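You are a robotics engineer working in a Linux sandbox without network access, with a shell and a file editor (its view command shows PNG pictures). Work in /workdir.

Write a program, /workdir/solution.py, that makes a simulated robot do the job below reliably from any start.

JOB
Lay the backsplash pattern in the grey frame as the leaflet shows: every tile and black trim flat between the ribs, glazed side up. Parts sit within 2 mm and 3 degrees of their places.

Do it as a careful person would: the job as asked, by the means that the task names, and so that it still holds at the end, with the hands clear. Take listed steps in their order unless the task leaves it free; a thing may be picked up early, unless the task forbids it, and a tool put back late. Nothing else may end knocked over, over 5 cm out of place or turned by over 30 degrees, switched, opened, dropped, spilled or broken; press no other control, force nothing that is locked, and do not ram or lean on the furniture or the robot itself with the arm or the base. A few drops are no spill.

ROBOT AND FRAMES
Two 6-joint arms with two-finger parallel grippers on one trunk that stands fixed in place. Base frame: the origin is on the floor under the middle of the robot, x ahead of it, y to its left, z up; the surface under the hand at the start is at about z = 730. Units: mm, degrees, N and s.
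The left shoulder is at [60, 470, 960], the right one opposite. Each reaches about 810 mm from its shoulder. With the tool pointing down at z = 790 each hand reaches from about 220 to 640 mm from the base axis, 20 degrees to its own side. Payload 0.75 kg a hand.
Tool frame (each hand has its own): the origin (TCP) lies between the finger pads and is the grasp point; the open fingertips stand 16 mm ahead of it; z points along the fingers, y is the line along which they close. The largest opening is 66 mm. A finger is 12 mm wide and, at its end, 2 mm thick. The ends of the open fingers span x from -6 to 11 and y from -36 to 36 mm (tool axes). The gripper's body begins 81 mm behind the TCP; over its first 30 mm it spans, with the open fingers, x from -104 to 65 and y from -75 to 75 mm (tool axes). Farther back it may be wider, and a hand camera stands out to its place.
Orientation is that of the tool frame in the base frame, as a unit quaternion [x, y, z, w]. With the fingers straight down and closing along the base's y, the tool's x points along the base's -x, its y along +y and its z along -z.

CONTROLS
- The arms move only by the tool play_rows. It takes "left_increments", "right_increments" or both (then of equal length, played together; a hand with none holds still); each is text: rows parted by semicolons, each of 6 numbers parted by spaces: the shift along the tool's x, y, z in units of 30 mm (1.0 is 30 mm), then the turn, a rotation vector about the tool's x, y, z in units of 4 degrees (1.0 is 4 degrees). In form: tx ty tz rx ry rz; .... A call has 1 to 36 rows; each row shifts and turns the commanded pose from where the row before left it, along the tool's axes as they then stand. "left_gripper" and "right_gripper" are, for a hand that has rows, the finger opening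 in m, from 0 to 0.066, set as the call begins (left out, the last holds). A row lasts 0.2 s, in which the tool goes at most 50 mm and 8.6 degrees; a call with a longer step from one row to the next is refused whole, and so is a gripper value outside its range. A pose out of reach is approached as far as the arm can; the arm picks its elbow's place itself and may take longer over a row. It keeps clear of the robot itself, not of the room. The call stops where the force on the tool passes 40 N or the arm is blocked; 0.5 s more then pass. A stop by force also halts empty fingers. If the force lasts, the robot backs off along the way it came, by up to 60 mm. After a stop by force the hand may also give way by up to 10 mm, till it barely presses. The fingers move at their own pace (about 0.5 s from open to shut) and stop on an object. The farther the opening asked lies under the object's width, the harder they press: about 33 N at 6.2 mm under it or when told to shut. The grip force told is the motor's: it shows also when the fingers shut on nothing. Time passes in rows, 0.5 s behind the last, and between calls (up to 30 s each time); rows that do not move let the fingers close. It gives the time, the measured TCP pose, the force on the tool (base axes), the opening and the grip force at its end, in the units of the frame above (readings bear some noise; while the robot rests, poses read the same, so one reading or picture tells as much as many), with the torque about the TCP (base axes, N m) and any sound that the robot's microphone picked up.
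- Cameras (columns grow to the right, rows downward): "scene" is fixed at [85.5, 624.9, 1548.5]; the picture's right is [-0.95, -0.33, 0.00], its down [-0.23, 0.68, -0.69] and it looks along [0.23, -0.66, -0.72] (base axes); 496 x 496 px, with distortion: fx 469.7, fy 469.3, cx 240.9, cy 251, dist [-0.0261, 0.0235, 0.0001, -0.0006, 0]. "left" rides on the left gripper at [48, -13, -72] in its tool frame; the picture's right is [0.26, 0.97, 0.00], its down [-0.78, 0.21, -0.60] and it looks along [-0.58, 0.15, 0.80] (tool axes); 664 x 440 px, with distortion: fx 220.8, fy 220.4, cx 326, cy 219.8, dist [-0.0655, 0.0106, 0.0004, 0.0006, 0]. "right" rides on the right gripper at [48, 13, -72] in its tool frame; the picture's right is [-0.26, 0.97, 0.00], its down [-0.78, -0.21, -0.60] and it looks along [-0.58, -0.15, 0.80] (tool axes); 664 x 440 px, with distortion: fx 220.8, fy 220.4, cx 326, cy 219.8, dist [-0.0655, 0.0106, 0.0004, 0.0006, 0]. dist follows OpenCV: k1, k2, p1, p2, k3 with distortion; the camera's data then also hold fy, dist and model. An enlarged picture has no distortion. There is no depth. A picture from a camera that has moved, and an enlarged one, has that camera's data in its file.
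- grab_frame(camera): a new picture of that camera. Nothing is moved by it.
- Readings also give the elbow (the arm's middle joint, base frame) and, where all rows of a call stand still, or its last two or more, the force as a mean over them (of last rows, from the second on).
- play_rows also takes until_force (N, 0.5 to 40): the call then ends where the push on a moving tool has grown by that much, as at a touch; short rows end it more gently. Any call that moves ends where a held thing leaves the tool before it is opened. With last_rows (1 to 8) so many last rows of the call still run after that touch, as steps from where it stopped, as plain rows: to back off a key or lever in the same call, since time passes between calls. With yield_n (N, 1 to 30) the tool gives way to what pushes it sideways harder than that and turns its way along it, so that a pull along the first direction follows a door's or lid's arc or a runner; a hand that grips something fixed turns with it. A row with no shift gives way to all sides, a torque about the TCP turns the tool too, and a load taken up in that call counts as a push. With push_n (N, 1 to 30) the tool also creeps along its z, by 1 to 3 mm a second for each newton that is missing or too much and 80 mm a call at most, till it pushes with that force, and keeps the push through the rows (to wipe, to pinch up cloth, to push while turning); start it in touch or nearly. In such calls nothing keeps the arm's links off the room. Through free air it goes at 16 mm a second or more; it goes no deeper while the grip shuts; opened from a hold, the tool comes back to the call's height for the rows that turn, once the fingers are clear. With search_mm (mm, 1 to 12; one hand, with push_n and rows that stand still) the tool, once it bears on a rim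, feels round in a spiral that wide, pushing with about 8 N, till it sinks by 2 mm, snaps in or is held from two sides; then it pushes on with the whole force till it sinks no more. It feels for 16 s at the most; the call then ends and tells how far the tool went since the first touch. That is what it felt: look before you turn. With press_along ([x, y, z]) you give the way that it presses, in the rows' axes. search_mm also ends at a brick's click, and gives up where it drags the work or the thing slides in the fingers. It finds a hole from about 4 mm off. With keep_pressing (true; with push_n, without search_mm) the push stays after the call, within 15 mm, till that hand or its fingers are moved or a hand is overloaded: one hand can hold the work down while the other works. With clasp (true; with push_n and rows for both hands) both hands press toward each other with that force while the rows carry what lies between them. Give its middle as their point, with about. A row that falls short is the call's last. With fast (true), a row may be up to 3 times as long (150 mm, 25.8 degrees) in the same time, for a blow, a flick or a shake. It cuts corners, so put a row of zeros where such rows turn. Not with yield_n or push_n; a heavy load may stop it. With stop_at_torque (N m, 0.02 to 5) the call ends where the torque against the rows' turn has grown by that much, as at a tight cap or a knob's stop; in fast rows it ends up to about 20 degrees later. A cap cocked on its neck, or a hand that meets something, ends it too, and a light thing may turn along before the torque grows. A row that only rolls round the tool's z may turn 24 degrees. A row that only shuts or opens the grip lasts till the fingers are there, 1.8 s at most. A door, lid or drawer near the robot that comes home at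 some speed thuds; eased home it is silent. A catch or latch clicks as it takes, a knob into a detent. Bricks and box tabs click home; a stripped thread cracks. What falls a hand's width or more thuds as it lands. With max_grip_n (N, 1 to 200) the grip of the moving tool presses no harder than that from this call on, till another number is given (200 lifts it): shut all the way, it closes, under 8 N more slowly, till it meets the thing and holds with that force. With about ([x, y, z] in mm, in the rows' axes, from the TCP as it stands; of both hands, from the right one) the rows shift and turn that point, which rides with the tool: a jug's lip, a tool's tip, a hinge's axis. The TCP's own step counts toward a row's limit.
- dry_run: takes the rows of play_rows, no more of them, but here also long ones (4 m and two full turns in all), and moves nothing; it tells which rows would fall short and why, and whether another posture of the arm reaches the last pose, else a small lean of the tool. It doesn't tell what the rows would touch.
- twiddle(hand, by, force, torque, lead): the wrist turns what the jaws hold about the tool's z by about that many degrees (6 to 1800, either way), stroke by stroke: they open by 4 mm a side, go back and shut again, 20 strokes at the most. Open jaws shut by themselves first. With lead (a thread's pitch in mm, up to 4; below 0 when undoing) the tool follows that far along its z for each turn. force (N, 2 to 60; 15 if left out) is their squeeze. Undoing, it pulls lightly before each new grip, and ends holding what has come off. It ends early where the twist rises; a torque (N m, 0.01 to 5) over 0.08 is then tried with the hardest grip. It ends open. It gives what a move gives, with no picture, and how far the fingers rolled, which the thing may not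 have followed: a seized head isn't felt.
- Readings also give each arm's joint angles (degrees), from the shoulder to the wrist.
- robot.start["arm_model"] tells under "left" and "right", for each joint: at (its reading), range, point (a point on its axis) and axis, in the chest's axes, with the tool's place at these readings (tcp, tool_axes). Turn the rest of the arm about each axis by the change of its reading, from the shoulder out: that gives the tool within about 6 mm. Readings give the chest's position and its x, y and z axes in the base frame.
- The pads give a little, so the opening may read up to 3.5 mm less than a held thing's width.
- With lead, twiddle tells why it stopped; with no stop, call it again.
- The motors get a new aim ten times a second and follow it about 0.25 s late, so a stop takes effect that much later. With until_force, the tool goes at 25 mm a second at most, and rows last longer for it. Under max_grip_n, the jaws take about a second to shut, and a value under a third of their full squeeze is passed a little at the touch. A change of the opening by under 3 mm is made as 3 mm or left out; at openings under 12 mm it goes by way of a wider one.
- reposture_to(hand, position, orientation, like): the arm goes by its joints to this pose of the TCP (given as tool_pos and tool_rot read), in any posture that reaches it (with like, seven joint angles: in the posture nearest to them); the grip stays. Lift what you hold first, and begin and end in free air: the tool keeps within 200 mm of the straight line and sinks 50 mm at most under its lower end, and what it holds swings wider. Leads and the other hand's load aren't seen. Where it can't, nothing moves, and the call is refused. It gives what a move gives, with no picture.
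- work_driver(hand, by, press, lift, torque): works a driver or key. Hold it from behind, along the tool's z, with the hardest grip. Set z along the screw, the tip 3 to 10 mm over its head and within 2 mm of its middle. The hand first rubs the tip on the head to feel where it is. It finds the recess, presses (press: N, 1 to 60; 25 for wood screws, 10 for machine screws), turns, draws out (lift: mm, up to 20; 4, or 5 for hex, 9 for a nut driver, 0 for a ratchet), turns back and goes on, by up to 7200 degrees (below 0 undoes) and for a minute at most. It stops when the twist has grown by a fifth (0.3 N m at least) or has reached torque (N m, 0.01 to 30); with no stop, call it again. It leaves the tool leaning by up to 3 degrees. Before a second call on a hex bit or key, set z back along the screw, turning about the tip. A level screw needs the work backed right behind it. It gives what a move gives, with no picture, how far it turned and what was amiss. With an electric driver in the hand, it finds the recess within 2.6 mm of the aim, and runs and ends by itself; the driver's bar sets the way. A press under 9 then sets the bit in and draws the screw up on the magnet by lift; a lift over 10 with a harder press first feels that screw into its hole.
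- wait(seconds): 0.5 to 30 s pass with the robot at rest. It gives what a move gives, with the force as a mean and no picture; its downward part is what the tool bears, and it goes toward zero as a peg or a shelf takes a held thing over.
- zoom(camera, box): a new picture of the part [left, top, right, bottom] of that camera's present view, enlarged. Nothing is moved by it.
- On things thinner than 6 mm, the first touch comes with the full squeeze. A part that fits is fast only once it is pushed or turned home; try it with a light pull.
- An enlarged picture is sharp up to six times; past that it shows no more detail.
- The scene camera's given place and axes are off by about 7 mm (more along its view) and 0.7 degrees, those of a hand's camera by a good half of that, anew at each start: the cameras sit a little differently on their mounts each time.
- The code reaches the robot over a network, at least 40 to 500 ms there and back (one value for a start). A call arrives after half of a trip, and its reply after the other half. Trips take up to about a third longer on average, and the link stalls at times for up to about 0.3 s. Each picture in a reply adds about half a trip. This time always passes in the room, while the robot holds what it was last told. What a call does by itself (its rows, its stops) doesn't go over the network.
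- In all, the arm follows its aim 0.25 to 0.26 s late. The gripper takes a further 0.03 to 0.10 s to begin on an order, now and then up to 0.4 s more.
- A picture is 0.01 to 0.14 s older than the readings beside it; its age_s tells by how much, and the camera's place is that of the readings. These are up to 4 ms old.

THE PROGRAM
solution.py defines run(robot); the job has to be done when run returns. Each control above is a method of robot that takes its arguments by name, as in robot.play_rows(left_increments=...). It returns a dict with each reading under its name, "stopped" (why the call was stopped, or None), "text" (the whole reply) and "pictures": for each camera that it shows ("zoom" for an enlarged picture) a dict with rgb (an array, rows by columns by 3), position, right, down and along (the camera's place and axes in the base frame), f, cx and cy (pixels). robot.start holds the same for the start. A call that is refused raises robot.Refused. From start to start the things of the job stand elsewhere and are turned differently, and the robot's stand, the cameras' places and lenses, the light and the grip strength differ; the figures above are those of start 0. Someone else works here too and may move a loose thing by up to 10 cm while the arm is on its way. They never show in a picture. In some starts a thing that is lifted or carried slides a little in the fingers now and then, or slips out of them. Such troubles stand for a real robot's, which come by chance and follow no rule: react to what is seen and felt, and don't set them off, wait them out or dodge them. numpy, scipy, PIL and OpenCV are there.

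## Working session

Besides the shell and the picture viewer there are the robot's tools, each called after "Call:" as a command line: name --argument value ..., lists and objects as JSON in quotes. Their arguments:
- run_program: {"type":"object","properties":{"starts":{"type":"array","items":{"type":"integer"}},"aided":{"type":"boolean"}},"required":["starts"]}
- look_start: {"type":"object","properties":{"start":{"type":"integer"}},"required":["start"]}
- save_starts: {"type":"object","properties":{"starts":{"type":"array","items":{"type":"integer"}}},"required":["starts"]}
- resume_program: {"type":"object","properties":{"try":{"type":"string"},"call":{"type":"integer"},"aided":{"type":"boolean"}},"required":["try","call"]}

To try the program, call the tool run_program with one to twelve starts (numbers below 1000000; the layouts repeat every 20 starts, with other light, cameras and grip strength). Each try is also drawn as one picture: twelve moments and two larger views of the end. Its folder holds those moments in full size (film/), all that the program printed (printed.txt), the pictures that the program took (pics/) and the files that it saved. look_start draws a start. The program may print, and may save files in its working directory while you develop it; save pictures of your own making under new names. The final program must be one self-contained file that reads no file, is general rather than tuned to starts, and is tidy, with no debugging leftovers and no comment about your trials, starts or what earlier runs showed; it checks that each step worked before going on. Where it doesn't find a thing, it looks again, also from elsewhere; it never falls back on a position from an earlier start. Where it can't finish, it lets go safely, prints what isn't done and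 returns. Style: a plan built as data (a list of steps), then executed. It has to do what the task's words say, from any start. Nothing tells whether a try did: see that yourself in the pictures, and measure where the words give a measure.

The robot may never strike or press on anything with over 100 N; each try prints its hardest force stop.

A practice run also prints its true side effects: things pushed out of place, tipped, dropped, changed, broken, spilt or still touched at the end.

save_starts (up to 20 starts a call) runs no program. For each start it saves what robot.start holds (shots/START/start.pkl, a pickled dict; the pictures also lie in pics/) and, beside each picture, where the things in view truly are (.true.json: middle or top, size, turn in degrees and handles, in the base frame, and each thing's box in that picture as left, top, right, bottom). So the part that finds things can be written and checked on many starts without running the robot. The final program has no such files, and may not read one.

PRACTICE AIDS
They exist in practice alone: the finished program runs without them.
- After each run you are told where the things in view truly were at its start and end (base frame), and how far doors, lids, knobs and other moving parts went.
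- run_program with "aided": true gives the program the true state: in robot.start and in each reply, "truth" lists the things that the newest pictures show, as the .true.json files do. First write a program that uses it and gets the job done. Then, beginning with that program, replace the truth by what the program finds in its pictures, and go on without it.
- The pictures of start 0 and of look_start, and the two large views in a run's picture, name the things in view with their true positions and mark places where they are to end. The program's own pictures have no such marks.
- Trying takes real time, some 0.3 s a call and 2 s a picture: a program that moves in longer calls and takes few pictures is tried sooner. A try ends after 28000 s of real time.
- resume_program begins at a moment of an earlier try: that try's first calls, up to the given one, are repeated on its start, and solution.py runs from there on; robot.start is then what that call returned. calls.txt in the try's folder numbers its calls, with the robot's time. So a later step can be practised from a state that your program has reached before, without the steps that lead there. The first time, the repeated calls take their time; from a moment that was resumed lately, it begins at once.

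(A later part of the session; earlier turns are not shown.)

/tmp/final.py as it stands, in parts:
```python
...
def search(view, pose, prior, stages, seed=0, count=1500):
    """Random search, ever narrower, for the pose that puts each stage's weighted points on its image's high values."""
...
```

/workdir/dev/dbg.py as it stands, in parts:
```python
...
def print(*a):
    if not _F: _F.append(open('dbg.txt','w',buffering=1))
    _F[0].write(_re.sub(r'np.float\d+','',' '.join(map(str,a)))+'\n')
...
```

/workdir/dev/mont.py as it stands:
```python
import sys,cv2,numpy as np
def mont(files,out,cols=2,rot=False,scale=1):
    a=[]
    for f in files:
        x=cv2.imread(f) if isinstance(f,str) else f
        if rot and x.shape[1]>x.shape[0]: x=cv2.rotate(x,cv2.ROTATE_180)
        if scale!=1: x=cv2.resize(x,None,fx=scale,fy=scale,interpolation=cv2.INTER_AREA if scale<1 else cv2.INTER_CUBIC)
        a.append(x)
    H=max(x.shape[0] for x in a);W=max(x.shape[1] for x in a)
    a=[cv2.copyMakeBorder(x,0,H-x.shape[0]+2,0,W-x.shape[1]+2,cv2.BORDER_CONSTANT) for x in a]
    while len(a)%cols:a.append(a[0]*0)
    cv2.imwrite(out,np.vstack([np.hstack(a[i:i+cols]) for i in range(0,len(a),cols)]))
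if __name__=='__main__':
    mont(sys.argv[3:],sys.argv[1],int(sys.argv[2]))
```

```bash
cd /workdir/runs; awk '/STEP blue square tile at row 1, column 4 lay/{p=1} p' 026_start117/dbg.txt | cut -c1-220 | head -110; echo; awk '/STEP white square tile at row 1, column 2 lay/{p=1} /STEP blue square tile at row 1, column 3/{p=0} p' 026_start113/dbg.txt | cut -c1-220
```

```text
   STEP blue square tile at row 1, column 4 lay left 38/0/0/5.0 call 186 (array([-1,  1]), 21, 0, (3.5))
   frame left 350 353 moved [ 0.26  0.64 -0.8   0.02 -0.02 -0.08]
   part 84 84 moved [ 0.15  2.61 -0.33 -0.39 -1.12 -0.41] 239.0
   frame left 290 315 moved [ 0.4   0.23 -0.32  0.02  0.01 -0.05]
   part 84 84 moved [-0.15 -0.03  0.03 -0.03  0.05 -0.14] 171.0
   grasp miss [-0.89  0.39  0.83  0.12 -0.34  0.09]
   held 59 59 moved [ 0.83 -0.27  0.36  0.19 -0.41 -0.77] 43.9
   held 54 55 moved [ 0.23 -0.01 -0.23  0.01  0.17 -0.01] 43.9
   frame left 158 180 moved [-0.43  0.74  0.33 -0.11 -0.06  0.12]
   gap above [2.87 3.99 8.9 ]
   held 55 55 moved [-0.   -0.12 -0.05  0.04 -0.12  0.27] 43.9
   frame left 112 143 moved [-0.67  0.3   0.05 -0.1  -0.06  0.11]
   gap landed [3.56 3.79 2.22] [-0.06 -0.31  0.44] [ 0.07 -0.54 -0.82  0.    0.03  0.38]
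   gap [0.79 2.77 1.95] aimed [0.56 0.79 0.8 ] [ 0.02 -0.25 -0.28] [ 0.1  -2.63  0.49  0.13 -0.42 -0.21]
   gap [-1.14  2.41  1.97] aimed [-0.7  -0.23  0.  ] [-0.09 -0.32 -0.35] [ 0.18 -2.41  0.14 -0.16 -0.23  0.15]
   gap [-2.86  2.55  2.68] aimed [-1.34 -1.39  0.8 ] [-0.45  0.01 -0.38] [ 0.18 -2.34  0.05 -0.01 -0.    0.05]
   gap [-3.35  1.8   3.36] aimed [-1.5  -2.05  0.8 ] [-0.15 -0.15 -0.58] [ 0.28 -2.21 -0.13  0.09  0.39 -0.13]
   gap above [4.49 2.84 9.01]
   held 56 56 moved [ 0.04 -0.05 -0.08 -0.01  0.   -0.01] 43.9
   frame left 112 142 moved [-0.45  0.53  0.24 -0.07 -0.05  0.09]
   gap landed [4.36 3.86 1.46] [-0.27 -0.23 -0.08] [-0.23 -0.35 -1.4  -0.21  0.22  0.43]
   gap [-0.23  2.59  1.65] aimed [1.36 0.86 0.8 ] [ 0.    0.28 -0.53] [-0.13 -2.23 -0.34  0.82  0.11 -0.85]
   gap [-2.18  2.61  2.34] aimed [-0.43 -0.41  0.8 ] [-0.08  0.04 -0.38] [ 0.28 -2.32 -0.11  0.28 -0.05 -0.12]
   gap [-3.72  2.35  3.32] aimed [-1.5  -1.19  0.8 ] [-0.09  0.05 -0.38] [ 0.35 -2.2  -0.13  0.34 -0.15 -0.16]
   frame left 290 303 moved [-0.33 -0.1   0.13  0.01 -0.21 -0.04]
   locate square [((2.99), 83, 84, 0)] [-5.1  -1.01  2.26 -0.25  5.77  2.36]
   SEAT blue square tile at row 1, column 4 [6.15 1.95 4.54] [-5.09 -1.01  2.22 -0.25  5.77  2.36] [0.72 0.42 0.57 0.71 0.48 0.59] TRUE [-6. -1.  3.] yaw 3 tilt 7 frame [555.0, 40.0] -90.0
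   frame left 273 315 moved [-0.78  0.23 -0.4   0.08 -0.1   0.07]
   locate square [((3.0), 84, 84, 0)] [-5.04 -1.18  2.29  0.13  5.85  2.65]
   frame left 287 329 moved [-0.66  0.08 -0.12  0.07 -0.12  0.07]
   locate square [((3.0), 84, 84, 0)] [-0.5   0.06  0.22  0.04  0.1   0.04]
   SEAT blue square tile at row 1, column 4 [6.65 2.29 4.98] [-5.46 -1.22  2.53  0.17  5.95  2.67] [0.71 0.43 0.43 0.46 0.31 0.49] TRUE [-6. -1.  3.] yaw 3 tilt 7 frame [555.0, 40.0] -90.0
   STEP blue square tile at row 1, column 4 put_down right 16/0/0/8.0 call 219 
   part 84 84 moved [ 3.52  1.03 -1.85  0.34 -0.67  0.03] 278.0
   part 84 84 moved [-0.09 -0.1  -0.02  0.06 -0.15 -0.02] 364.0
   grasp miss [ 0.84 -0.34 -0.21  0.1   0.23  0.13]
   held 63 63 moved [ 0.25 -0.04  0.47  0.2   0.08  0.31] 44.1
   held 63 63 moved [-0.06  0.04  0.12  0.11 -0.09  0.1 ] 44.1
   frame right 382 388 moved [-0.32  0.16 -0.13 -0.12  0.03  0.02]
   STEP blue square tile at row 1, column 4 lay left 38/0/0/5.0 call 238 (array([-1,  1]), 21, 0, (3.5))
   frame left 347 385 moved [ 0.55  0.11  0.21 -0.01 -0.06  0.01]
   part 84 84 moved [ 0.58  2.42  0.12 -0.37 -1.11 -0.85] 255.0
   frame left 288 334 moved [ 0.03  0.07 -0.01 -0.04  0.    0.04]
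   part 84 84 moved [-0.23 -0.07 -0.26  0.09  0.12  0.04] 175.0
   grasp miss [-0.55 -0.24 -0.47  0.09 -0.11 -0.24]
   held 60 60 moved [ 0.49 -0.46 -0.31 -0.08  0.01 -0.58] 43.9
   held 56 57 moved [ 0.42 -0.1  -0.28  0.09 -0.04 -0.06] 43.9
   frame left 145 165 moved [-0.31 -0.2   0.15 -0.05 -0.07  0.09]
   gap above [ 8.25  1.39 12.71]
   held 55 55 moved [-0.73 -0.09 -0.16  0.6  11.22 -0.09] 43.9
   frame left 111 138 moved [-0.18  0.5  -0.04 -0.05 -0.04  0.13]
   gap landed [ 8.04 -0.43  8.82] [ 0.29 10.36  0.09] [-0.87  0.74  0.16 -0.06 -0.06 -0.68]
   gap [10.86 -2.28 10.18] aimed [3.5 1.2 0.8] [-0.28 -0.76  0.51] [-0.79  0.68  0.65  1.07  0.13 -1.71]
   gap [11.49 -2.34  8.91] aimed [3.5 1.2 0. ] [-0.47 -1.19  0.34] [-0.79  0.65  0.34 -0.67 -0.24  0.03]
   gap [11.69 -2.54  8.86] aimed [3.5 1.2 0.4] [-0.01 -0.97 -0.17] [-0.86  0.59  0.43 -0.81 -0.03 -0.44]
   gap [11.77 -2.42  8.83] aimed [ 3.5  1.2 -0.4] [-0.2  -0.77  0.03] [-0.91  0.67  0.57  0.05 -0.01 -1.74]
   gap [11.99 -2.29  8.74] aimed [ 5.57 -1.5  -1.2 ] [-0.11 -0.97 -0.22] [-0.55  0.63  0.65  0.18 -0.29 -1.36]
   gap [12.41 -2.17  8.49] aimed [ 5.79 -1.5  -2.  ] [ 0.04 -1.2  -0.32] [-0.48  0.61  0.68 -0.31 -0.44 -1.09]
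   gap [12.75 -2.29  8.36] aimed [ 6.21 -1.5  -2.4 ] [-0.03 -0.94 -0.43] [-0.57  0.76  0.54 -0.42 -0.16 -1.6 ]
   gap [12.8  -1.97  8.4 ] aimed [ 6.55 -1.5  -2.4 ] [-0.37 -0.74 -0.16] [-0.61  0.8   0.57  0.16 -0.06 -1.71]
   gap [12.89 -1.96  8.14] aimed [ 6.6 -1.5 -2.4] [-0.39 -1.2  -0.5 ] [-0.55  0.88  0.03 -1.31  0.15  0.17]
   gap [12.41 -2.32  8.19] aimed [ 6.69 -1.5  -2.4 ] [ 0.48 -1.09 -0.75] [-0.43  0.81  0.29 -1.03  0.25 -0.8 ]
   gap above [ 2.93  4.22 11.09]
   held 51 51 moved [-0.62  0.2  -0.33  0.77 10.43 -0.11] 44.1
   frame left 105 126 moved [-0.7   0.31  0.11  0.03  0.03 -0.01]
   gap landed [ 4.47  7.54 11.22] [ 0.73  9.38 -1.23] [-0.1   0.72 -1.1  -1.13  0.07  0.4 ]
   gap [ 7.55  6.35 12.03] aimed [3.5 3.  0.8] [-0.21 -1.05 -0.45] [-0.45  0.52 -0.41 -0.02  0.01 -1.  ]
   gap [ 7.97  6.16 11.61] aimed [3.5 3.  0. ] [ 0.28 -1.12 -1.13] [-0.19  0.63  0.64 -0.87 -0.21 -0.98]
   gap [ 7.9   5.91 11.53] aimed [3.5 3.  0.4] [ 0.22 -1.05 -1.01] [-0.21  0.62  0.64 -0.74 -0.18 -0.98]
   gap [ 8.    5.85 11.48] aimed [ 3.5  3.  -0.4] [ 0.12 -1.03 -1.06] [-0.57  0.78  0.44 -0.9  -0.09 -0.78]
   gap [ 3.85  3.58 12.01] aimed [ 1.8   0.45 -1.2 ] [-0.4  -0.71 -0.49] [-0.47 -0.94 -0.28 -0.26  0.27 -0.44]
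   gap [ 3.88  3.18 12.01] aimed [-0.75 -0.62 -2.  ] [-0.28 -1.31 -0.77] [-0.46  0.87  0.59 -0.75  0.07 -0.5 ]
   gap [ 3.96  1.67 10.9 ] aimed [-1.52 -1.82 -2.4 ] [-0.17 -1.41 -0.98] [-0.24  0.71  0.69 -1.21 -0.33 -0.33]
   gap [10.33  1.67  9.18] aimed [ 3.5   1.67 -0.8 ] [-0.28 -0.99 -0.07] [-0.52  0.39 -0.27  0.19 -0.3  -0.98]
   gap [10.69  0.34  8.24] aimed [3.5  1.67 0.  ] [ 0.65 -1.1  -0.8 ] [-0.93  0.39  0.81 -0.79 -0.19 -1.25]
   gap [7.8  0.81 8.83] aimed [3.5 1.2 0.4] [-0.2  -0.59 -0.37] [-0.81 -1.47 -0.12 -0.62  0.07 -0.23]
   frame left 171 203 moved [-1.29  0.16 -0.14  0.13 -0.07 -0.04]
   locate square [((1.17), 5, 48, 0)] [ 0.12 -3.99  1.39 -1.4  -0.15  0.01]
   frame left 256 307 moved [-0.98 -0.29  0.02  0.03 -0.11  0.06]
   locate square [((2.15), 37, 57, 0)] [ 2.59  0.22 12.22 -0.26 -2.85  3.06]
   frame left 301 323 moved [-0.29 -0.42 -0.04  0.02 -0.16 -0.02]
   locate square [((2.22), 42, 84, 0)] [1.22 0.05 1.   0.28 2.15 0.33]
   SEAT blue square tile at row 1, column 4 [ 3.85  1.43 13.42] [ 2.59  0.2  12.17 -0.26 -2.85  3.05] [1.76 0.5  0.85 1.13 2.27 1.32] TRUE [-6. -1.  3.] yaw 4 tilt 8 frame [555.0, 40.0] -90.0
   frame left 738 820 moved [-0.7  -2.05  0.18  0.05 -0.01 -0.05]
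   locate square [((3.0), 84, 84, 0)] [ 2.87  7.62  6.04  5.59  0.2  -1.27]
   frame left 264 341 moved [ 0.56  1.01  0.34  0.08 -0.04 -0.02]
   locate square [((3.0), 84, 84, 0)] [ 0.22  3.83  2.63  1.24 -0.35  0.11]
   frame left 315 380 moved [-0.2   0.25 -0.38  0.03 -0.17  0.1 ]
   locate square [((3.0), 84, 84, 0)] [-0.32 -0.38 -0.39 -0.08 -0.03  0.08]
      found blue square 0 [640.05   9.64 776.03   5.3    5.37  93.1 ]
   locate square [((2.6), 33, 33, 0)] [ 3.35  1.92 -8.42 -4.25  6.35  1.85]
   frame left 327 347 moved [-0.29  0.17 -0.89  0.07 -0.11 -0.  ]
   locate square [((2.41), 36, 36, 0)] [  0.33   0.1   -3.33   2.58 -11.12  -1.76]
   frame left 266 319 moved [-0.46 -0.33  0.05 -0.03 -0.14  0.09]
   locate square [((2.01), 37, 37, 0)] [-0.8   0.93 -1.45  1.46 -1.08 -1.53]
      found blue square 0 [ 622.02    7.56  766.7    -9.08   -0.24 -176.9 ]
   survey missing {} 20
   frame left 729 814 moved [ 0.17 -1.04  0.54  0.06 -0.06  0.06]
   locate square [((3.0), 84, 84, 0)] [ 2.8   7.32  5.43  5.56  0.28 -1.02]
   frame left 265 335 moved [ 0.34  0.57  0.3   0.04  0.   -0.  ]
   locate square [((3.0), 84, 84, 0)] [ 1.02  4.74  3.49  1.44 -0.52  0.26]
   frame left 269 351 moved [-0.2   0.23 -0.06  0.03 -0.15 -0.06]
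   locate square [((3.0), 84, 84, 0)] [-0.51 -0.56 -0.5  -0.24  0.09 -0.02]
      found blue square 0 [639.86   9.75 776.42   5.31   5.4   93.1 ]
   locate square [((2.6), 34, 34, 0)] [-4.74  1.38 -8.63 -4.04  4.02  5.03]
   frame left 320 352 moved [-0.08 -0.01 -0.6   0.05 -0.16  0.07]
   locate square [((2.5), 36, 36, 0)] [-0.78  0.33 -3.37  2.7  -7.92 -1.88]
   frame left 306 349 moved [-0.31 -0.05  0.03  0.02 -0.17  0.04]
   locate square [((2.13), 36, 36, 0)] [-0.42  0.64 -1.26  0.96 -1.69 -0.96]
      found blue square 0 [ 622.02    7.76  767.12   -8.51   -0.04 -176.68]

   STEP white square tile at row 1, column 2 lay left 31/0/0/5.0 call 119 (array([-1, -1]), 17, -90, (3.5))
   frame left 423 438 moved [ 0.22 -0.68  0.93 -0.14  0.01 -0.16]
   part 84 84 moved [-0.85 -0.15  0.96 -0.38 -1.03  0.  ] 231.0
   frame left 340 376 moved [-0.08 -0.07  0.46 -0.07  0.08 -0.06]
   part 84 84 moved [-0.22  0.01 -0.16 -0.1  -0.03 -0.12] 195.0
   grasp miss [-0.95 -0.69 -0.7   0.12 -0.16 -0.05]
   held 54 59 moved [-0.22 -0.21 -0.48 -0.19 -0.23 -0.12] 43.7
   held 47 62 moved [ 3.48  0.91 -0.24 -0.1   4.12 -0.17] 43.7
   frame left 198 204 moved [-0.08  0.2  -1.2   0.05  0.16  0.27]
   gap above [4.6  3.83 8.89]
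   held 45 63 moved [ 3.41  0.56 -1.84 -0.06 -1.12  0.08] 43.7
   frame left 176 192 moved [ 0.06  0.32 -0.44 -0.01  0.1   0.03]
   gap landed [ 8.3   4.09 -0.79] [ 0.16 -1.02  0.24] [ 0.32 -0.62  0.16 -0.62  0.1   0.46]
   gap [ 5.3   1.74 -0.83] aimed [ 5.3   1.09 -0.29] [ 0.19 -0.16  0.02] [-0.09 -2.64  0.22  0.37 -0.02 -0.56]
   gap [4.33 0.59 0.31] aimed [ 2.3  -0.7  -0.33] [ 0.39 -0.21 -0.44] [ 0.31 -2.84  0.9  -0.47 -0.34  0.  ]
   gap [4.06 0.15 1.89] aimed [ 1.33 -0.7   0.8 ] [ 0.34 -0.03  0.1 ] [ 0.46 -2.61  0.54 -0.56  0.15  0.19]
   gap [ 3.89 -0.15  2.56] aimed [ 0.26 -0.2   0.8 ] [ 0.5  -0.33 -0.24] [ 0.49 -2.48  0.3  -0.06  0.41 -0.16]
   gap [ 3.02 -1.23  3.51] aimed [-0.71 -0.35  0.8 ] [ 0.39 -0.22 -0.2 ] [ 0.56 -2.23  0.05  0.18  0.42 -0.29]
   gap [ 3.15 -1.2   3.39] aimed [-0.78 -1.43  0.  ] [ 0.5  -0.52 -0.3 ] [ 0.45 -0.55  0.38  0.08  0.19 -0.27]
   gap [ 3.19 -1.08  3.29] aimed [-1.45 -1.4  -0.8 ] [ 0.37 -0.61  0.19] [ 0.49 -0.48  0.31  0.69  0.34 -0.32]
   gap [ 3.18 -1.04  3.34] aimed [-2.21 -1.28 -1.6 ] [ 0.27 -0.51  0.32] [ 0.58 -0.45  0.47  0.36  0.31  0.28]
   gap [ 3.18 -1.15  3.24] aimed [-3.02 -1.24 -2.4 ] [ 0.27 -0.51  0.31] [ 0.67 -0.41  0.53  0.25  0.29  0.87]
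   gap [ 3.11 -1.07  3.26] aimed [-3.02 -1.35 -2.4 ] [ 0.36 -0.42  0.24] [ 0.69 -0.4   0.55  0.1   0.34  0.91]
   gap above [2.95 3.62 9.41]
   held 47 69 moved [ 1.77  0.75 -1.02 -0.   -0.68 -0.19] 43.7
   frame left 179 214 moved [-0.32 -0.05 -0.15  0.01  0.07 -0.02]
   gap landed [ 6.42  3.74 -0.71] [ 0.18 -0.87 -0.13] [ 0.11 -0.65 -0.12 -0.01  0.17 -0.12]
   gap [5.89 1.71 0.52] aimed [ 3.42  0.74 -0.21] [ 0.15 -0.19  0.08] [ 0.12 -2.81  0.84 -0.07 -0.22  0.23]
   gap [4.55 0.1  2.42] aimed [ 2.89 -0.7   0.8 ] [ 0.59  0.   -0.04] [ 0.4  -2.36  0.13 -0.46  0.32  0.16]
   gap [3.8  0.01 3.22] aimed [ 1.55 -0.2   0.8 ] [ 0.34 -0.1   0.26] [ 0.43 -0.46 -0.8  -0.29  0.46  0.15]
   gap [3.73 1.08 3.94] aimed [ 0.8 -0.2  0. ] [ 0.72 -0.45 -0.27] [ 0.36 -0.53 -0.49  0.21  0.19 -0.35]
   gap [3.97 0.29 3.07] aimed [-0.07 -0.7  -0.8 ] [ 0.43 -0.56  0.26] [ 0.43 -0.59  0.42  0.56  0.27 -0.19]
   gap [3.98 0.26 3.08] aimed [-0.63 -0.2   0.  ] [ 0.4  -0.52  0.33] [ 0.51 -0.61  0.4   0.6   0.44 -0.14]
   gap [3.96 0.05 3.05] aimed [-1.42 -0.2  -0.8 ] [ 0.35 -0.62  0.17] [ 0.55 -0.63  0.51  0.54  0.19  0.23]
   gap [ 3.98 -0.06  3.05] aimed [-2.24 -0.2  -1.6 ] [ 0.47 -0.56  0.02] [ 0.66 -0.56  0.56  0.34  0.21  0.35]
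   gap [ 4.02 -0.1   2.97] aimed [-2.22 -0.26 -2.4 ] [ 0.44 -0.54  0.17] [ 0.67 -0.46  0.49  0.3   0.25  0.55]
   gap [ 3.87 -0.26  2.88] aimed [-2.18 -0.3  -2.4 ] [ 0.41 -0.47 -0.09] [ 0.67 -0.52  0.67  0.04  0.02  0.6 ]
   frame left 265 301 moved [ 0.22  0.14  0.06 -0.08  0.05  0.2 ]
   locate square [((3.0), 84, 84, 0)] [ 1.24 -4.33  2.14 -5.65  2.12 -1.54]
   SEAT white square tile at row 1, column 2 [1.75 5.12 5.07] [ 1.17 -4.36  2.05 -5.65  2.12 -1.54] [0.86 0.49 0.65 0.75 0.52 0.66] TRUE [-5.  1.  3.] yaw -3 tilt 7 frame [555.0, 40.0] -90.0
   frame left 264 292 moved [ 0.1   0.47  0.2  -0.03 -0.01  0.05]
   locate square [((3.0), 84, 84, 0)] [-0.87 -4.59  2.62 -5.87 -0.19 -2.74]
   frame left 212 273 moved [-0.24 -0.16  0.66 -0.17  0.12 -0.09]
   locate square [((3.0), 84, 84, 0)] [-0.08 -0.69 -0.24  0.19 -0.06 -0.07]
   SEAT white square tile at row 1, column 2 [1.98 6.37 4.7 ] [-0.85 -5.14  2.32 -5.68 -0.25 -2.8 ] [0.43 0.64 0.39 0.33 0.54 0.44] TRUE [-5.  1.  3.] yaw -3 tilt 7 frame [555.0, 40.0] -90.0
   STEP white square tile at row 1, column 2 shove left 30/0/-34.5/7.0 call 163 9.387557644981257
   frame left 313 326 moved [-0.23  0.26  0.3  -0.02  0.09  0.  ]
   grasp miss [ 0.09  2.24  0.86 -0.04  0.49 -0.23]
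   shoved [ 1.03 -1.74  0.65] [ 0.24 -1.   -0.04 -0.07 -0.4   0.29]
   frame left 255 286 moved [ 0.02  0.21 -0.17 -0.01  0.02  0.03]
   locate square [((3.0), 84, 84, 0)] [ 0.02 -0.39  0.02  0.61  0.05 -1.08]
   frame left 192 253 moved [-0.11 -0.05  0.59 -0.13  0.08 -0.09]
   locate square [((2.99), 83, 84, 0)] [-0.05  0.54  0.51 -2.74 -0.39 -0.22]
   SEAT white square tile at row 1, column 2 [0.57 0.78 1.35] [ 0.06  0.26  0.39 -2.13 -0.31 -1.29] [0.44 0.61 0.4  0.39 0.65 0.41] TRUE [0. 0. 0.] yaw -1 tilt 0 frame [555.0, 40.0] -90.0
checkpoint 3 call 173
```

```bash
cd /workdir/dev; cat q57.py; cat q52.py | head -40; cat t10.py; cat core.py; python3 - <<'EOF'
import pickle
log,notes=pickle.load(open('/workdir/runs/026_start113/log.pkl','rb'))
print([(n['n'],n['tag']) for n in notes if 119<n['n']<165])
log,notes=pickle.load(open('/workdir/runs/026_start107/log.pkl','rb'))
print([(n['n'],n['tag']) for n in notes if 220<n['n']<260])
EOF
grep -h "STEP.*row 1" ../runs/026_start113/dbg.txt ../runs/026_start104/dbg.txt
```

```text
from core import *
ims=[]
for a in sys.argv[1:]:
    n,s,c=map(int,a.split(':'));r=Run(n,s);nt=[x for x in r.notes if x['n']>=c][0];print(a,nt['n'],nt['tag']);v=r.view(nt);ims.append(bgr(v)[20:-60,20:-20])
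save(ims,2)
from core import *
r=Run(int(sys.argv[1]),int(sys.argv[2]));ims=[]
for n in eval(sys.argv[3]):
    nt=r.note(n);v=r.view(nt);ps=parts_of(nt)
    i=int(sys.argv[4]) if len(sys.argv)>4 else max(range(len(ps)),key=lambda i:(ps[i].stray and not ps[i].place))
    p=ps[i];print(n,nt['tag'],p.kind,twist(p.pose))
    ims.append(show_part(v,p,v.from_base@p.pose,others=ps,crop=False,k=1.5 if 0 else 2)[100:800,200:1250])
save(ims,2,scale=0.75)
from core import *
def world(fx,fy,fyaw=0):
    F=motion(fx,fy,754,rz=fyaw);P=[]
    def add(c,s,x,y,yaw=0): P.append(Part(c,s,motion(fx+x,fy+y,742+SIZES[s][2],rz=yaw)))
    for c,x,y in(('white',-168,239),('white',-50,239),('green',68,239),('green',-168,322),('white',-50,322),('green',68,322),('green',-50,405),('white',68,405)): add(c,'long',x,y)
    for c,x,y in(('blue',-170,-325),('blue',-90,-325),('yellow',-10,-325),('blue',70,-325),('blue',-170,-405),('yellow',-90,-405),('white',-10,-405),('white',70,-405)): add(c,'square',x,y)
    for y in(-207,-253): add('black','short trim',-5,y)
    for x in(-156,-201): add('black','long trim',x,0,90)
    return F,P
def play(arms,F,P,place):
    out=''
    for k in range(5):
        s=Planner(list(arms.values()),F,motion(*F[:3,3]),P,Counter()).next_step(place)
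        if not s:
            out+=' NONE';p=[p for p in P if not p.place and p.kind==place.kind][0];break
        g=s.grip;p=s.part;p.stray=True;out+=f' | {s.action} {s.arm.side[0]} {g.lean}/{g.roll}/{g.offset:.0f}/{g.depth} c{s.cost:.0f} e{s.arm.joints_for(p.pose@motion(rz=s.turn)@g.tool)[2]:.0f}'
        if s.action=='lay':
            e=s.target;out+=f' roll {e.roll} out {e.slack[0]:.0f} q {s.arm.joints_for(F@e.pose(p,(*e.slack,0))@g.tool).round()[[1,2,5]]}'
            if not p.is_trim: break
            p.pose=F@replace(e,roll=0).pose(p,(e.slack[0],0,0))
        elif s.action=='put_down': p.pose=s.target;out+=f' at {twist(inv(F)@p.pose)[[0,1,2,5]].round()}'
        elif s.action=="stand_up": p.pose=s.target[1].target;p.fallen=0;out+=f" taker {s.target[1].grip.lean} at {twist(inv(F)@p.pose)[[0,1,2,5]].round()}"
        else:
            out+=f' by {s.target:.0f}';p.pose=p.pose@motion(rz=s.turn)@motion(s.target)
            if norm((p.pose-F@place.pose)[:2,3])<8: break
    p.pose=F@place.pose;p.place=place;p.seat=place.pose;p.fallen=0
    return out
if __name__=='__main__':
  arms={h:Arm(FakeRobot(shot(0)),h) for h in SIDES}
  for fx,fy,*fa in eval(sys.argv[1]):
    F,P=world(fx,fy,*fa);print('==',fx,fy);T=time.time()
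    for place in PLACES:
        t=time.time();out=play(arms,F,P,place)
        if len(sys.argv)>2 or 'trim' in place.name or 'NONE' in out: print(f'{place.name[-18:]:10s} {time.time()-t:4.1f}s',out)
        elif ' at ' in out: print('h',end='')
    print('total',round(time.time()-T))
import glob,os,pickle,json,sys,time
_d=os.path.dirname(os.path.abspath(__file__))
for _f in sorted(glob.glob(_d+'/src/[0-9]*.py')): exec(compile(open(_f).read(),_f,'exec'))
from mont import mont
np.set_printoptions(precision=2,suppress=True,linewidth=200)
class FakeRobot:
    def __init__(s,start): s.start=start
def bgr(v,k=1): return cv2.resize(v.rgb[...,::-1].astype(np.uint8),None,fx=k,fy=k,interpolation=cv2.INTER_CUBIC)
def dots(v,im,X,col=(0,0,255),k=1):
    for u in v.project(X[X[:,2]>10]):
        if abs(u).max()<5000: cv2.circle(im,tuple((((u+.5)*k-.5)*16).astype(int)),10,col,-1,cv2.LINE_AA,4)
    return im
def outl(im,m,col=(0,255,0)):
    cv2.drawContours(im,cv2.findContours(m.astype(np.uint8),cv2.RETR_LIST,cv2.CHAIN_APPROX_NONE)[0],-1,col,1);return im
def shot(s): return pickle.load(open(f'/workdir/shots/{s}/start.pkl','rb'))
class Run:
    def __init__(s,n,st=None):
        s.dir=glob.glob(f'/workdir/runs/{n:03d}_start{"*" if st is None else st}')[0];s.log,s.notes=pickle.load(open(s.dir+'/log.pkl','rb'))
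        import re;m=re.findall(r'^calls (\d+)',open((glob.glob(s.dir+'/dbg.txt')+[s.dir+'/printed.txt'])[0]).read(),re.M);k=int(m[-1])+1-len(s.log) if m else 0
        grabs=[i for i,l in enumerate(s.log) if l[0]=='grab_frame']
        if len(grabs)==len(s.notes):
            for i,nt in list(zip(grabs,s.notes))[::-1]: nt['i']=i
            out=[];last=0
            for nt in s.notes:
                seg=s.log[last:nt['i']+1];last=nt['i']+1;pad=nt['n']+1-len(out)-len(seg);out+=(seg[:1]+[('x',{},{},0)]*pad+seg[1:]) if len(seg)>1 else [('x',{},{},0)]*pad+seg
            s.log=out+s.log[last:]
        else: s.log=s.log[:1]+[('x',{},{},0)]*k+s.log[1:]
    def note(s,n): return [x for x in s.notes if x['n']==n][0]
    def picture(s,i,cam=None):
        k=cam or list(s.log[i][2]['pictures'])[0];p=dict(s.log[i][2]['pictures'][k]);p['rgb']=cv2.imread(s.file(i,k))[...,::-1].copy();return p
    def file(s,i,k):
        if i==0: return f'{s.dir}/pics/000_{k}.png'
        fs=sorted((f for f in glob.glob(s.dir+'/pics/*.png') if '/000_' not in f),key=lambda f:int(os.path.basename(f).split('_')[0]))
        return fs[-sum(1 for l in s.log[i:] if l[2].get('pictures'))]
    def reply(s,i):
        while i and 'left_tool_pos' not in s.log[i][2]: i-=1
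        return s.log[i][2] if 'left_tool_pos' in s.log[i][2] else shot(0)
    def view(s,nt):
        a=Arm(FakeRobot(s.reply(nt['n'])),nt['side']);a.offsets=nt['off'].copy();a.mount_error=nt['me'].copy();a.grey=nt['grey'];return View(a,s.picture(nt['n']))
    def commands(s,h):
        T=reading(s.log[0][2],h)
        for i,(n,kw,r,_) in enumerate(s.log):
            if n=='play_rows' and h+'_increments' in kw:
                for row in kw[h+'_increments'].split(';'): T=T@motion(*np.array(row.split(),float)*[30,30,30,4,4,4])
                yield i,T,reading(r,h),r
def show_part(v,p,pose,m=None,k=2,crop=True,others=()):
    m=v.covered() if m is None else m
    es=list(part_edges(v,p,pose,m,others));im=show_edges(v,pose,es,k,4);e=es[0]
    outl(im,cv2.resize(m.astype(np.uint8),None,fx=k,fy=k,interpolation=cv2.INTER_NEAREST),(255,128,0))
    if crop:
        u=v.project(apply(pose,e.points));c=((u.clip(0,[im.shape[1]/k,im.shape[0]/k]).min(0)+u.clip(0,[im.shape[1]/k,im.shape[0]/k]).max(0))/2*k).astype(int)
        x0=int(np.clip(c[0]-260,0,max(0,im.shape[1]-520)));y0=int(np.clip(c[1]-220,0,max(0,im.shape[0]-440)));im=im[y0:y0+440,x0:x0+520]
    return im
def say(*a): print('  ',*a)
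PL={p.name:p for p in itertools.chain(*LEAFLET)}
def parts_of(nt): return [Part(a,b,p.copy(),*r,place=PL.get(n),seat=s) for a,b,p,n,s,*r in nt['parts']]
def save(ims,cols=2,name='a',scale=1): mont(ims,f'/workdir/v/{name}.png',cols,scale=scale)
def show_edges(v,pose,sets,k=2,reach=3):
    im=bgr(v,k)
    for e in sets:
        X=apply(pose,e.points);ok=(X[:,2]>15)&(norm(X,axis=1)<2.3*v.focal)&~v.at(e.hidden,v.project(X));dots(v,im,X[ok],(0,0,255),k)
        for u in e.find(v,pose,reach)[2]: cv2.circle(im,tuple((((u+.5)*k-.5)*16).astype(int)),12,(0,255,0),-1,cv2.LINE_AA,4)
    return im
[(122, 'pick'), (124, 'pick'), (128, 'lifted'), (130, 'hover'), (133, 'landed'), (146, 'landed'), (159, 'laid'), (161, 'at'), (163, 'at')]
[(223, 'pick'), (225, 'pick'), (229, 'lifted'), (231, 'hover'), (238, 'landed'), (247, 'landed'), (254, 'laid'), (256, 'at'), (258, 'at')]
   STEP blue square tile at row 1, column 1 put_down right 16/0/-12/8.0 call 31 
   STEP blue square tile at row 1, column 1 lay left 27/0/0/5.0 call 47 (array([1, 1]), 10, 0, (3.5))
   STEP white square tile at row 1, column 2 put_down right 16/0/-12/8.0 call 98 
   STEP white square tile at row 1, column 2 lay left 31/0/0/5.0 call 119 (array([-1, -1]), 17, -90, (3.5))
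   STEP white square tile at row 1, column 2 shove left 30/0/-34.5/7.0 call 163 9.387557644981257
   STEP blue square tile at row 1, column 3 put_down right 16/0/-12/8.0 call 173 
   STEP blue square tile at row 1, column 3 lay left 31/0/0/5.0 call 190 (array([-1, -1]), 21, -90, (3.5))
   STEP blue square tile at row 1, column 4 put_down right 16/0/-12/8.0 call 211 
   STEP blue square tile at row 1, column 4 lay left 38/0/0/5.0 call 228 (array([-1,  1]), 21, 0, (3.5))
   STEP white square tile at row 1, column 5 lay right 35/0/0/5.0 call 261 (array([-1, -1]), 21, 0, (3.5))
   STEP blue square tile at row 1, column 6 lay right 31/0/0/5.0 call 307 (array([-1, -1]), 13, 0, (3.5))
   STEP blue square tile at row 1, column 1 put_down right 27/0/-12/8.0 call 31 
   STEP blue square tile at row 1, column 1 lay left 16/0/0/5.0 call 47 (array([-1,  1]), 10, 0, (3.5))
   STEP white square tile at row 1, column 2 put_down right 27/0/-12/8.0 call 72 
   STEP white square tile at row 1, column 2 lay left 16/0/0/5.0 call 89 (array([-1, -1]), 13, -90, (3.5))
   STEP blue square tile at row 1, column 3 put_down right 22/0/-12/8.0 call 115 
   STEP blue square tile at row 1, column 3 lay left 16/0/0/5.0 call 136 (array([-1, -1]), 21, -90, (3.5))
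   STEP blue square tile at row 1, column 4 put_down right 22/0/0/8.0 call 160 
   STEP blue square tile at row 1, column 4 lay left 27/0/0/5.0 call 177 (array([-1, -1]), 21, -90, (3.5))
   STEP white square tile at row 1, column 5 put_down right 22/0/0/8.0 call 205 
   STEP white square tile at row 1, column 5 lay left 35/0/0/5.0 call 220 (array([-1,  1]), 21, 0, (3.5))
```

```bash
cd /workdir/dev; python3 q57.py 26:113:128 26:113:130 26:113:133 26:113:146 26:107:231 26:107:238
```

```text
26:113:128 128 lifted
26:113:130 130 hover
26:113:133 133 landed
26:113:146 146 landed
26:107:231 231 hover
26:107:238 238 landed
```

View /workdir/v/a.png

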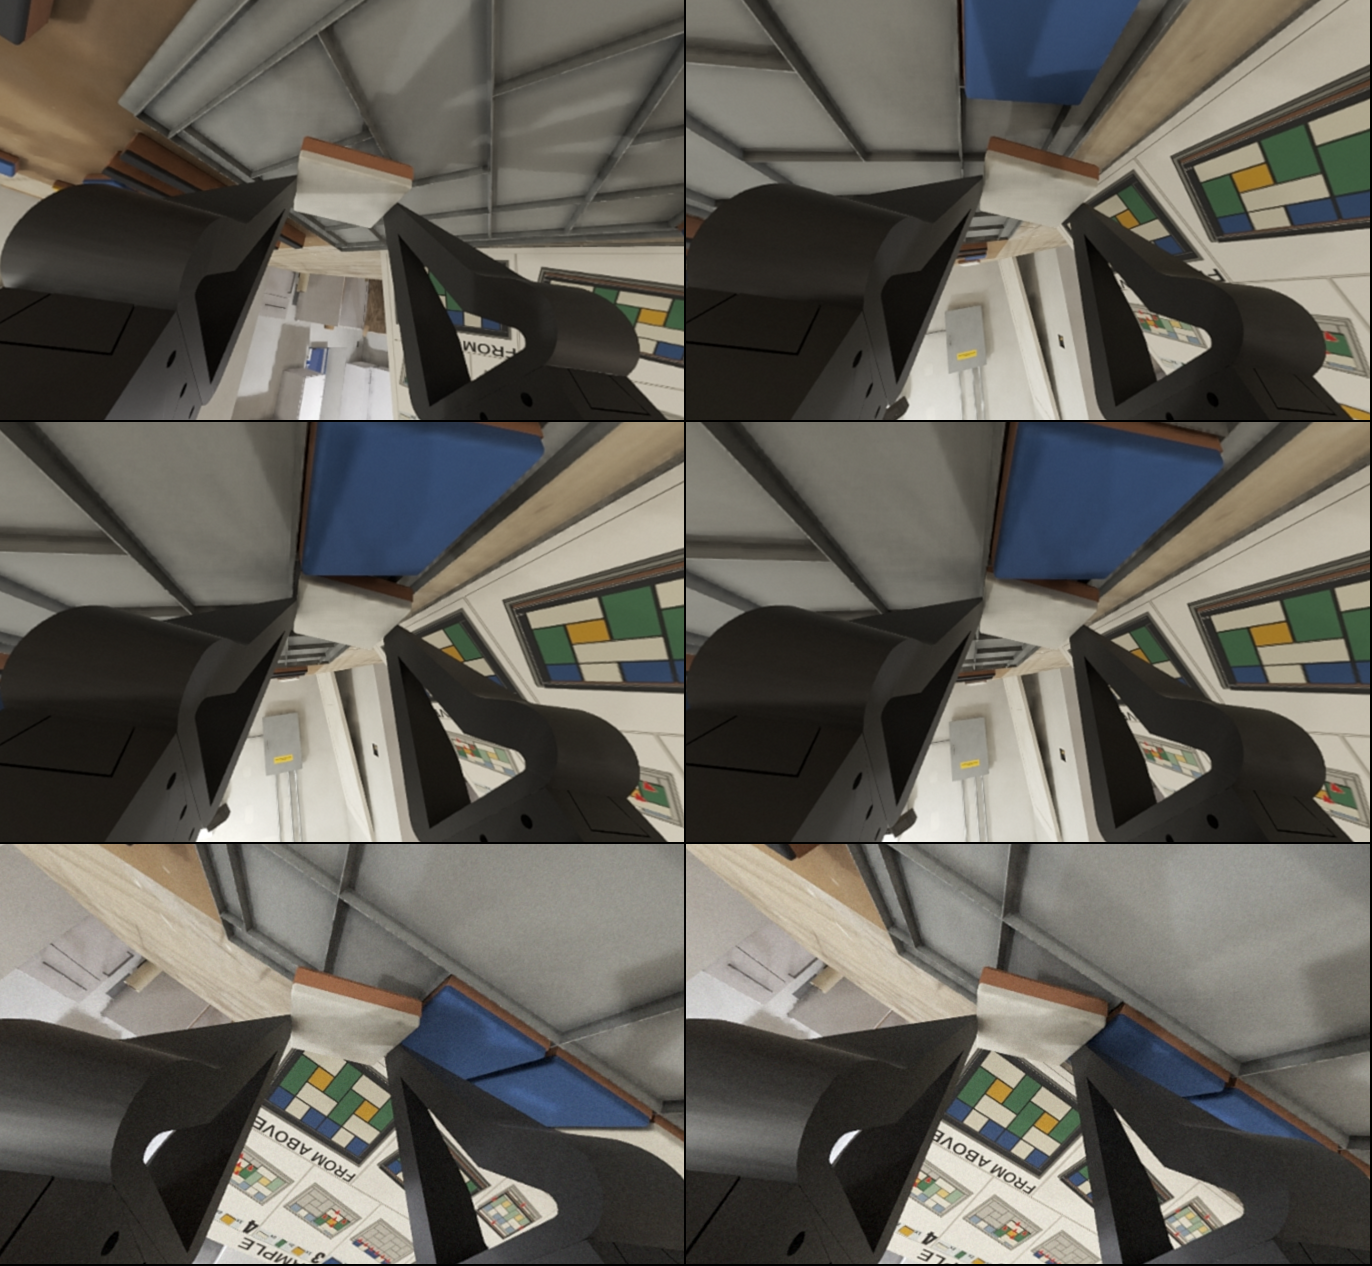

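```bash
cd /workdir/dev; cat > q61.py <<'EOF'
import glob,re,sys,numpy as np
for d in sorted(glob.glob(f'/workdir/runs/{int(sys.argv[1]):03d}_start*')):
    k=0
    for l in open(d+'/dbg.txt'):
        if l.startswith('   STEP'): step=l[8:].split('(')[0].strip();k=0
        if l.startswith('   held'):
            v=np.array(re.search(r'\[(.*?)\]',l)[1].split(),float);a,b=map(int,l.split()[1:3]);k+=1
            if abs(v[0])>1.5 or abs(v[2])>1.2 or abs(v[4])>2.5 or a<0.5*b: print(d[-3:],k,step,l.strip())
EOF
python3 q61.py 26
```

```text
102 2 white square tile at row 1, column 2 put_down right 8/0/-12/8.0 call 75 held 47 64 moved [ 0.99  0.07  0.53 -0.21  3.35 -0.24] 43.9
102 2 white square tile at row 1, column 5 lay right 16/0/0/5.0 call 195 held 22 64 moved [ 0.06  0.17 -0.04  0.15  0.4   0.32] 43.9
102 3 white square tile at row 1, column 5 lay right 16/0/0/5.0 call 195 held 8 66 moved [-4.16  0.   -2.37  0.04  2.06 -0.03] 43.9
102 4 white square tile at row 1, column 5 lay right 16/0/0/5.0 call 195 held 32 65 moved [ 1.72  0.03 -0.68 -0.51  2.07 -0.41] 43.9
102 1 left trim lay left 0/0/0/6.5 call 567 held 83 87 moved [-1.99  0.26 -0.36 -0.01  1.68  0.39] 13.2
103 1 blue square tile at row 1, column 3 lay right 16/0/0/5.0 call 116 held 62 62 moved [-0.11 -0.01  1.84 -0.03 -0.58 -0.26] 43.9
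103 1 blue square tile at row 1, column 4 lay right 0/0/0/5.0 call 140 held 63 63 moved [ 0.35 -0.14  1.43  0.15 -0.61  0.23] 43.9
103 1 white square tile at row 1, column 5 lay right 0/0/0/5.0 call 164 held 64 64 moved [-0.36 -0.11  1.3  -0.05 -0.61  0.2 ] 43.9
103 1 yellow square tile at row 3, column 2 lay right 22/0/0/5.0 call 259 held 61 61 moved [ 0.34 -0.04  1.29  0.01 -0.25  0.53] 43.9
103 1 yellow square tile at row 3, column 5 lay right 0/0/0/5.0 call 370 held 64 64 moved [ 0.25 -0.05  1.47  0.05 -0.74  0.11] 43.9
104 1 white square tile at row 1, column 2 put_down right 27/0/-12/8.0 call 72 held 27 50 moved [-1.11  0.03  0.49 -0.07 -3.19  0.13] 43.8
104 2 white square tile at row 1, column 2 lay left 16/0/0/5.0 call 89 held 35 61 moved [ 2.31  0.17 -0.76  0.52  2.75  0.77] 43.8
104 1 white square tile at row 1, column 5 lay left 35/0/0/5.0 call 220 held 50 60 moved [-1.35 -0.14  0.3  -0.39 -2.6  -0.65] 43.8
105 2 white square tile at row 1, column 2 lay left 8/0/0/5.0 call 89 held 56 63 moved [ 1.83  0.06 -0.87  0.4   2.56  0.2 ] 43.9
105 3 white square tile at row 1, column 5 lay right 16/0/0/5.0 call 177 held 42 64 moved [ 1.25 -0.16  0.35  0.24  2.97  0.17] 43.9
105 4 white square tile at row 1, column 5 lay right 16/0/0/5.0 call 177 held 16 63 moved [-0.15  0.06  0.18 -0.05 -0.24  0.17] 43.9
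106 2 white square tile at row 1, column 2 lay right 8/0/0/5.0 call 147 held 20 64 moved [ 0.43  0.15 -0.47 -0.05  0.45  0.34] 44.0
106 3 white square tile at row 1, column 2 lay right 8/0/0/5.0 call 147 held 2 65 moved [ 1.16  0.    0.23 -0.04  0.14  0.09] 44.0
106 4 white square tile at row 1, column 2 lay right 8/0/0/5.0 call 147 held 3 65 moved [ 1.16  0.    0.23 -0.04  0.14  0.09] 44.0
106 1 white long tile at row 4, column 5 lay left 31/0/0/5.0 call 537 held 31 107 moved [ 0.08  0.3  -0.02  0.07  0.13  0.26] 44.2
106 3 white long tile at row 4, column 5 lay left 31/0/0/5.0 call 537 held 58 103 moved [-1.88  0.05  0.06 -0.14 -0.64 -0.47] 44.2
107 1 white square tile at row 1, column 2 put_down right 27/0/-12/8.0 call 74 held 23 51 moved [-0.41  0.04  1.24 -0.22 -3.25  0.11] 43.9
107 2 white square tile at row 1, column 2 put_down right 27/0/-12/8.0 call 74 held 52 60 moved [-0.48  0.02  1.24  0.35 -3.71  0.05] 43.9
107 2 white square tile at row 1, column 2 lay left 22/0/0/5.0 call 91 held 53 62 moved [ 2.11 -0.25  0.29  0.5   4.15  0.98] 43.9
107 1 blue square tile at row 1, column 4 put_down right 22/0/0/8.0 call 155 held 59 59 moved [ 2.08  0.06  0.77  0.41 -0.72 -0.27] 43.9
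107 1 white square tile at row 1, column 5 put_down right 22/0/0/8.0 call 199 held 38 61 moved [-1.6  -0.04  1.04  0.23 -2.79 -0.35] 43.9
107 1 white square tile at row 1, column 5 lay left 38/0/0/5.0 call 220 held 54 61 moved [-2.38 -0.31 -0.18 -0.22 -3.18 -0.16] 43.8
109 1 white square tile at row 1, column 2 lay left 22/0/0/5.0 call 85 held 55 63 moved [-1.37 -0.03 -1.03 -0.08 -2.88  0.09] 43.9
109 3 white square tile at row 1, column 2 lay left 22/0/0/5.0 call 85 held 50 60 moved [ 1.8  -0.31  0.    0.56  3.05  0.72] 43.9
109 1 green long tile at row 2, column 3 lay left 8/0/0/5.0 call 221 held 112 112 moved [ 1.64 -0.17 -0.02 -0.51 -0.14  0.06] 44.1
109 2 white long tile at row 2, column 4 lay left 22/0/0/5.0 call 338 held 98 106 moved [ 2.    0.15 -0.27  0.16  0.44  0.14] 44.1
109 1 green long tile at row 3, column 4 lay left 35/0/0/5.0 call 362 held 108 108 moved [ 1.61  0.02 -0.11  0.65 -0.01  0.41] 44.1
112 2 white square tile at row 1, column 2 lay right 27/0/0/5.0 call 69 held 25 59 moved [-0.13  0.11  0.08 -0.17  0.28  0.04] 43.7
112 3 white square tile at row 1, column 2 lay right 27/0/0/5.0 call 69 held 21 58 moved [-0.13 -0.07  0.23 -0.23  0.7   0.18] 43.7
112 4 white square tile at row 1, column 2 lay right 27/0/0/5.0 call 69 held 19 60 moved [-0.25 -0.07  0.12 -0.28  0.03  0.11] 43.7
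112 2 yellow square tile at row 3, column 2 lay right 16/0/0/5.0 call 240 held 64 64 moved [-0.06  0.02 -4.91  0.43  4.03  0.02] 43.7
112 2 white long tile at row 2, column 4 lay left 22/0/0/5.0 call 307 held 94 103 moved [ 2.08  0.   -0.3   0.09  0.63 -0.02] 44.2
113 1 white square tile at row 1, column 2 put_down right 16/0/-12/8.0 call 98 held 28 61 moved [-1.34  0.41  0.57  0.11 -3.22  0.4 ] 43.9
113 2 white square tile at row 1, column 2 put_down right 16/0/-12/8.0 call 98 held 60 60 moved [-1.31  0.31  0.62  0.16 -3.29  0.86] 43.9
113 2 white square tile at row 1, column 2 lay left 31/0/0/5.0 call 119 held 47 62 moved [ 3.48  0.91 -0.24 -0.1   4.12 -0.17] 43.7
113 3 white square tile at row 1, column 2 lay left 31/0/0/5.0 call 119 held 45 63 moved [ 3.41  0.56 -1.84 -0.06 -1.12  0.08] 43.7
113 4 white square tile at row 1, column 2 lay left 31/0/0/5.0 call 119 held 47 69 moved [ 1.77  0.75 -1.02 -0.   -0.68 -0.19] 43.7
113 1 white square tile at row 1, column 5 lay right 35/0/0/5.0 call 261 held 38 60 moved [-2.98  0.27  0.34 -0.5  -3.66  0.18] 43.7
113 2 white square tile at row 1, column 5 lay right 35/0/0/5.0 call 261 held 21 64 moved [ 4.63  0.6  -3.59  0.38  3.41  0.82] 43.7
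113 3 white square tile at row 1, column 5 lay right 35/0/0/5.0 call 261 held 21 63 moved [ 4.05  0.48 -2.85  0.53 -1.25 -0.32] 43.7
113 4 white square tile at row 1, column 5 lay right 35/0/0/5.0 call 261 held 35 67 moved [ 3.55 -0.31 -4.39  0.53  5.98 -1.52] 43.7
113 5 white square tile at row 1, column 5 lay right 35/0/0/5.0 call 261 held 23 61 moved [ 0.63 -0.22  0.73 -0.65 -1.16  0.3 ] 43.7
113 2 white long tile at row 2, column 4 lay left 31/0/0/5.0 call 510 held 87 95 moved [ 2.96  0.29 -0.14 -0.23  1.11 -0.08] 44.2
113 2 green long tile at row 2, column 6 lay right 27/0/0/5.0 call 607 held 108 108 moved [ 0.14 -0.03 -3.13  0.02  2.63 -0.1 ] 44.2
114 1 white square tile at row 1, column 2 put_down right 8/0/-12/8.0 call 77 held 60 63 moved [-0.78 -0.11  0.57  0.37 -2.67 -0.02] 43.9
114 1 white square tile at row 1, column 2 lay left 22/0/0/5.0 call 94 held 48 64 moved [-0.64 -0.11  0.24 -0.32 -2.89  0.08] 43.9
114 2 white square tile at row 1, column 2 lay left 22/0/0/5.0 call 94 held 45 65 moved [ 2.33  0.22 -5.44  0.32  7.62  0.41] 43.7
114 1 white square tile at row 1, column 5 lay right 27/0/0/5.0 call 209 held 20 60 moved [-1.51 -0.09  0.1   0.23 -2.73 -0.15] 43.9
114 2 white square tile at row 1, column 5 lay right 27/0/0/5.0 call 209 held 46 60 moved [-2.26 -0.08  0.8   0.07 -2.52 -0.31] 43.9
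114 3 white square tile at row 1, column 5 lay right 27/0/0/5.0 call 209 held 27 60 moved [ 0.24  0.17 -0.12  0.28 -0.43  0.78] 43.9
114 3 yellow square tile at row 3, column 5 lay right 8/0/0/5.0 call 442 held 65 65 moved [-0.09  0.01 -3.37 -0.93 -1.69  0.74] 43.9
114 1 left trim lay left 0/0/-30/6.5 call 634 held 18 39 moved [-0.   -1.15 -0.   -0.05  0.01 -0.51] 0.0
117 1 white square tile at row 1, column 2 put_down right 27/0/-12/8.0 call 71 held 47 50 moved [-2.03 -0.08  0.92  0.07 -3.31  0.22] 44.1
117 1 white square tile at row 1, column 2 lay left 16/0/0/5.0 call 88 held 60 65 moved [-1.31 -0.   -0.19 -0.32 -2.7  -0.23] 44.1
117 2 white square tile at row 1, column 2 lay left 16/0/0/5.0 call 88 held 56 65 moved [ 2.32  0.08 -0.77  0.23  2.97  0.02] 44.1
117 1 blue square tile at row 1, column 3 lay left 31/0/0/5.0 call 151 held 61 61 moved [ 1.6  -0.09 -0.61  0.07 -0.6  -0.64] 44.1
117 3 blue square tile at row 1, column 4 lay left 38/0/0/5.0 call 238 held 55 55 moved [-0.73 -0.09 -0.16  0.6  11.22 -0.09] 43.9
117 4 blue square tile at row 1, column 4 lay left 38/0/0/5.0 call 238 held 51 51 moved [-0.62  0.2  -0.33  0.77 10.43 -0.11] 44.1
```

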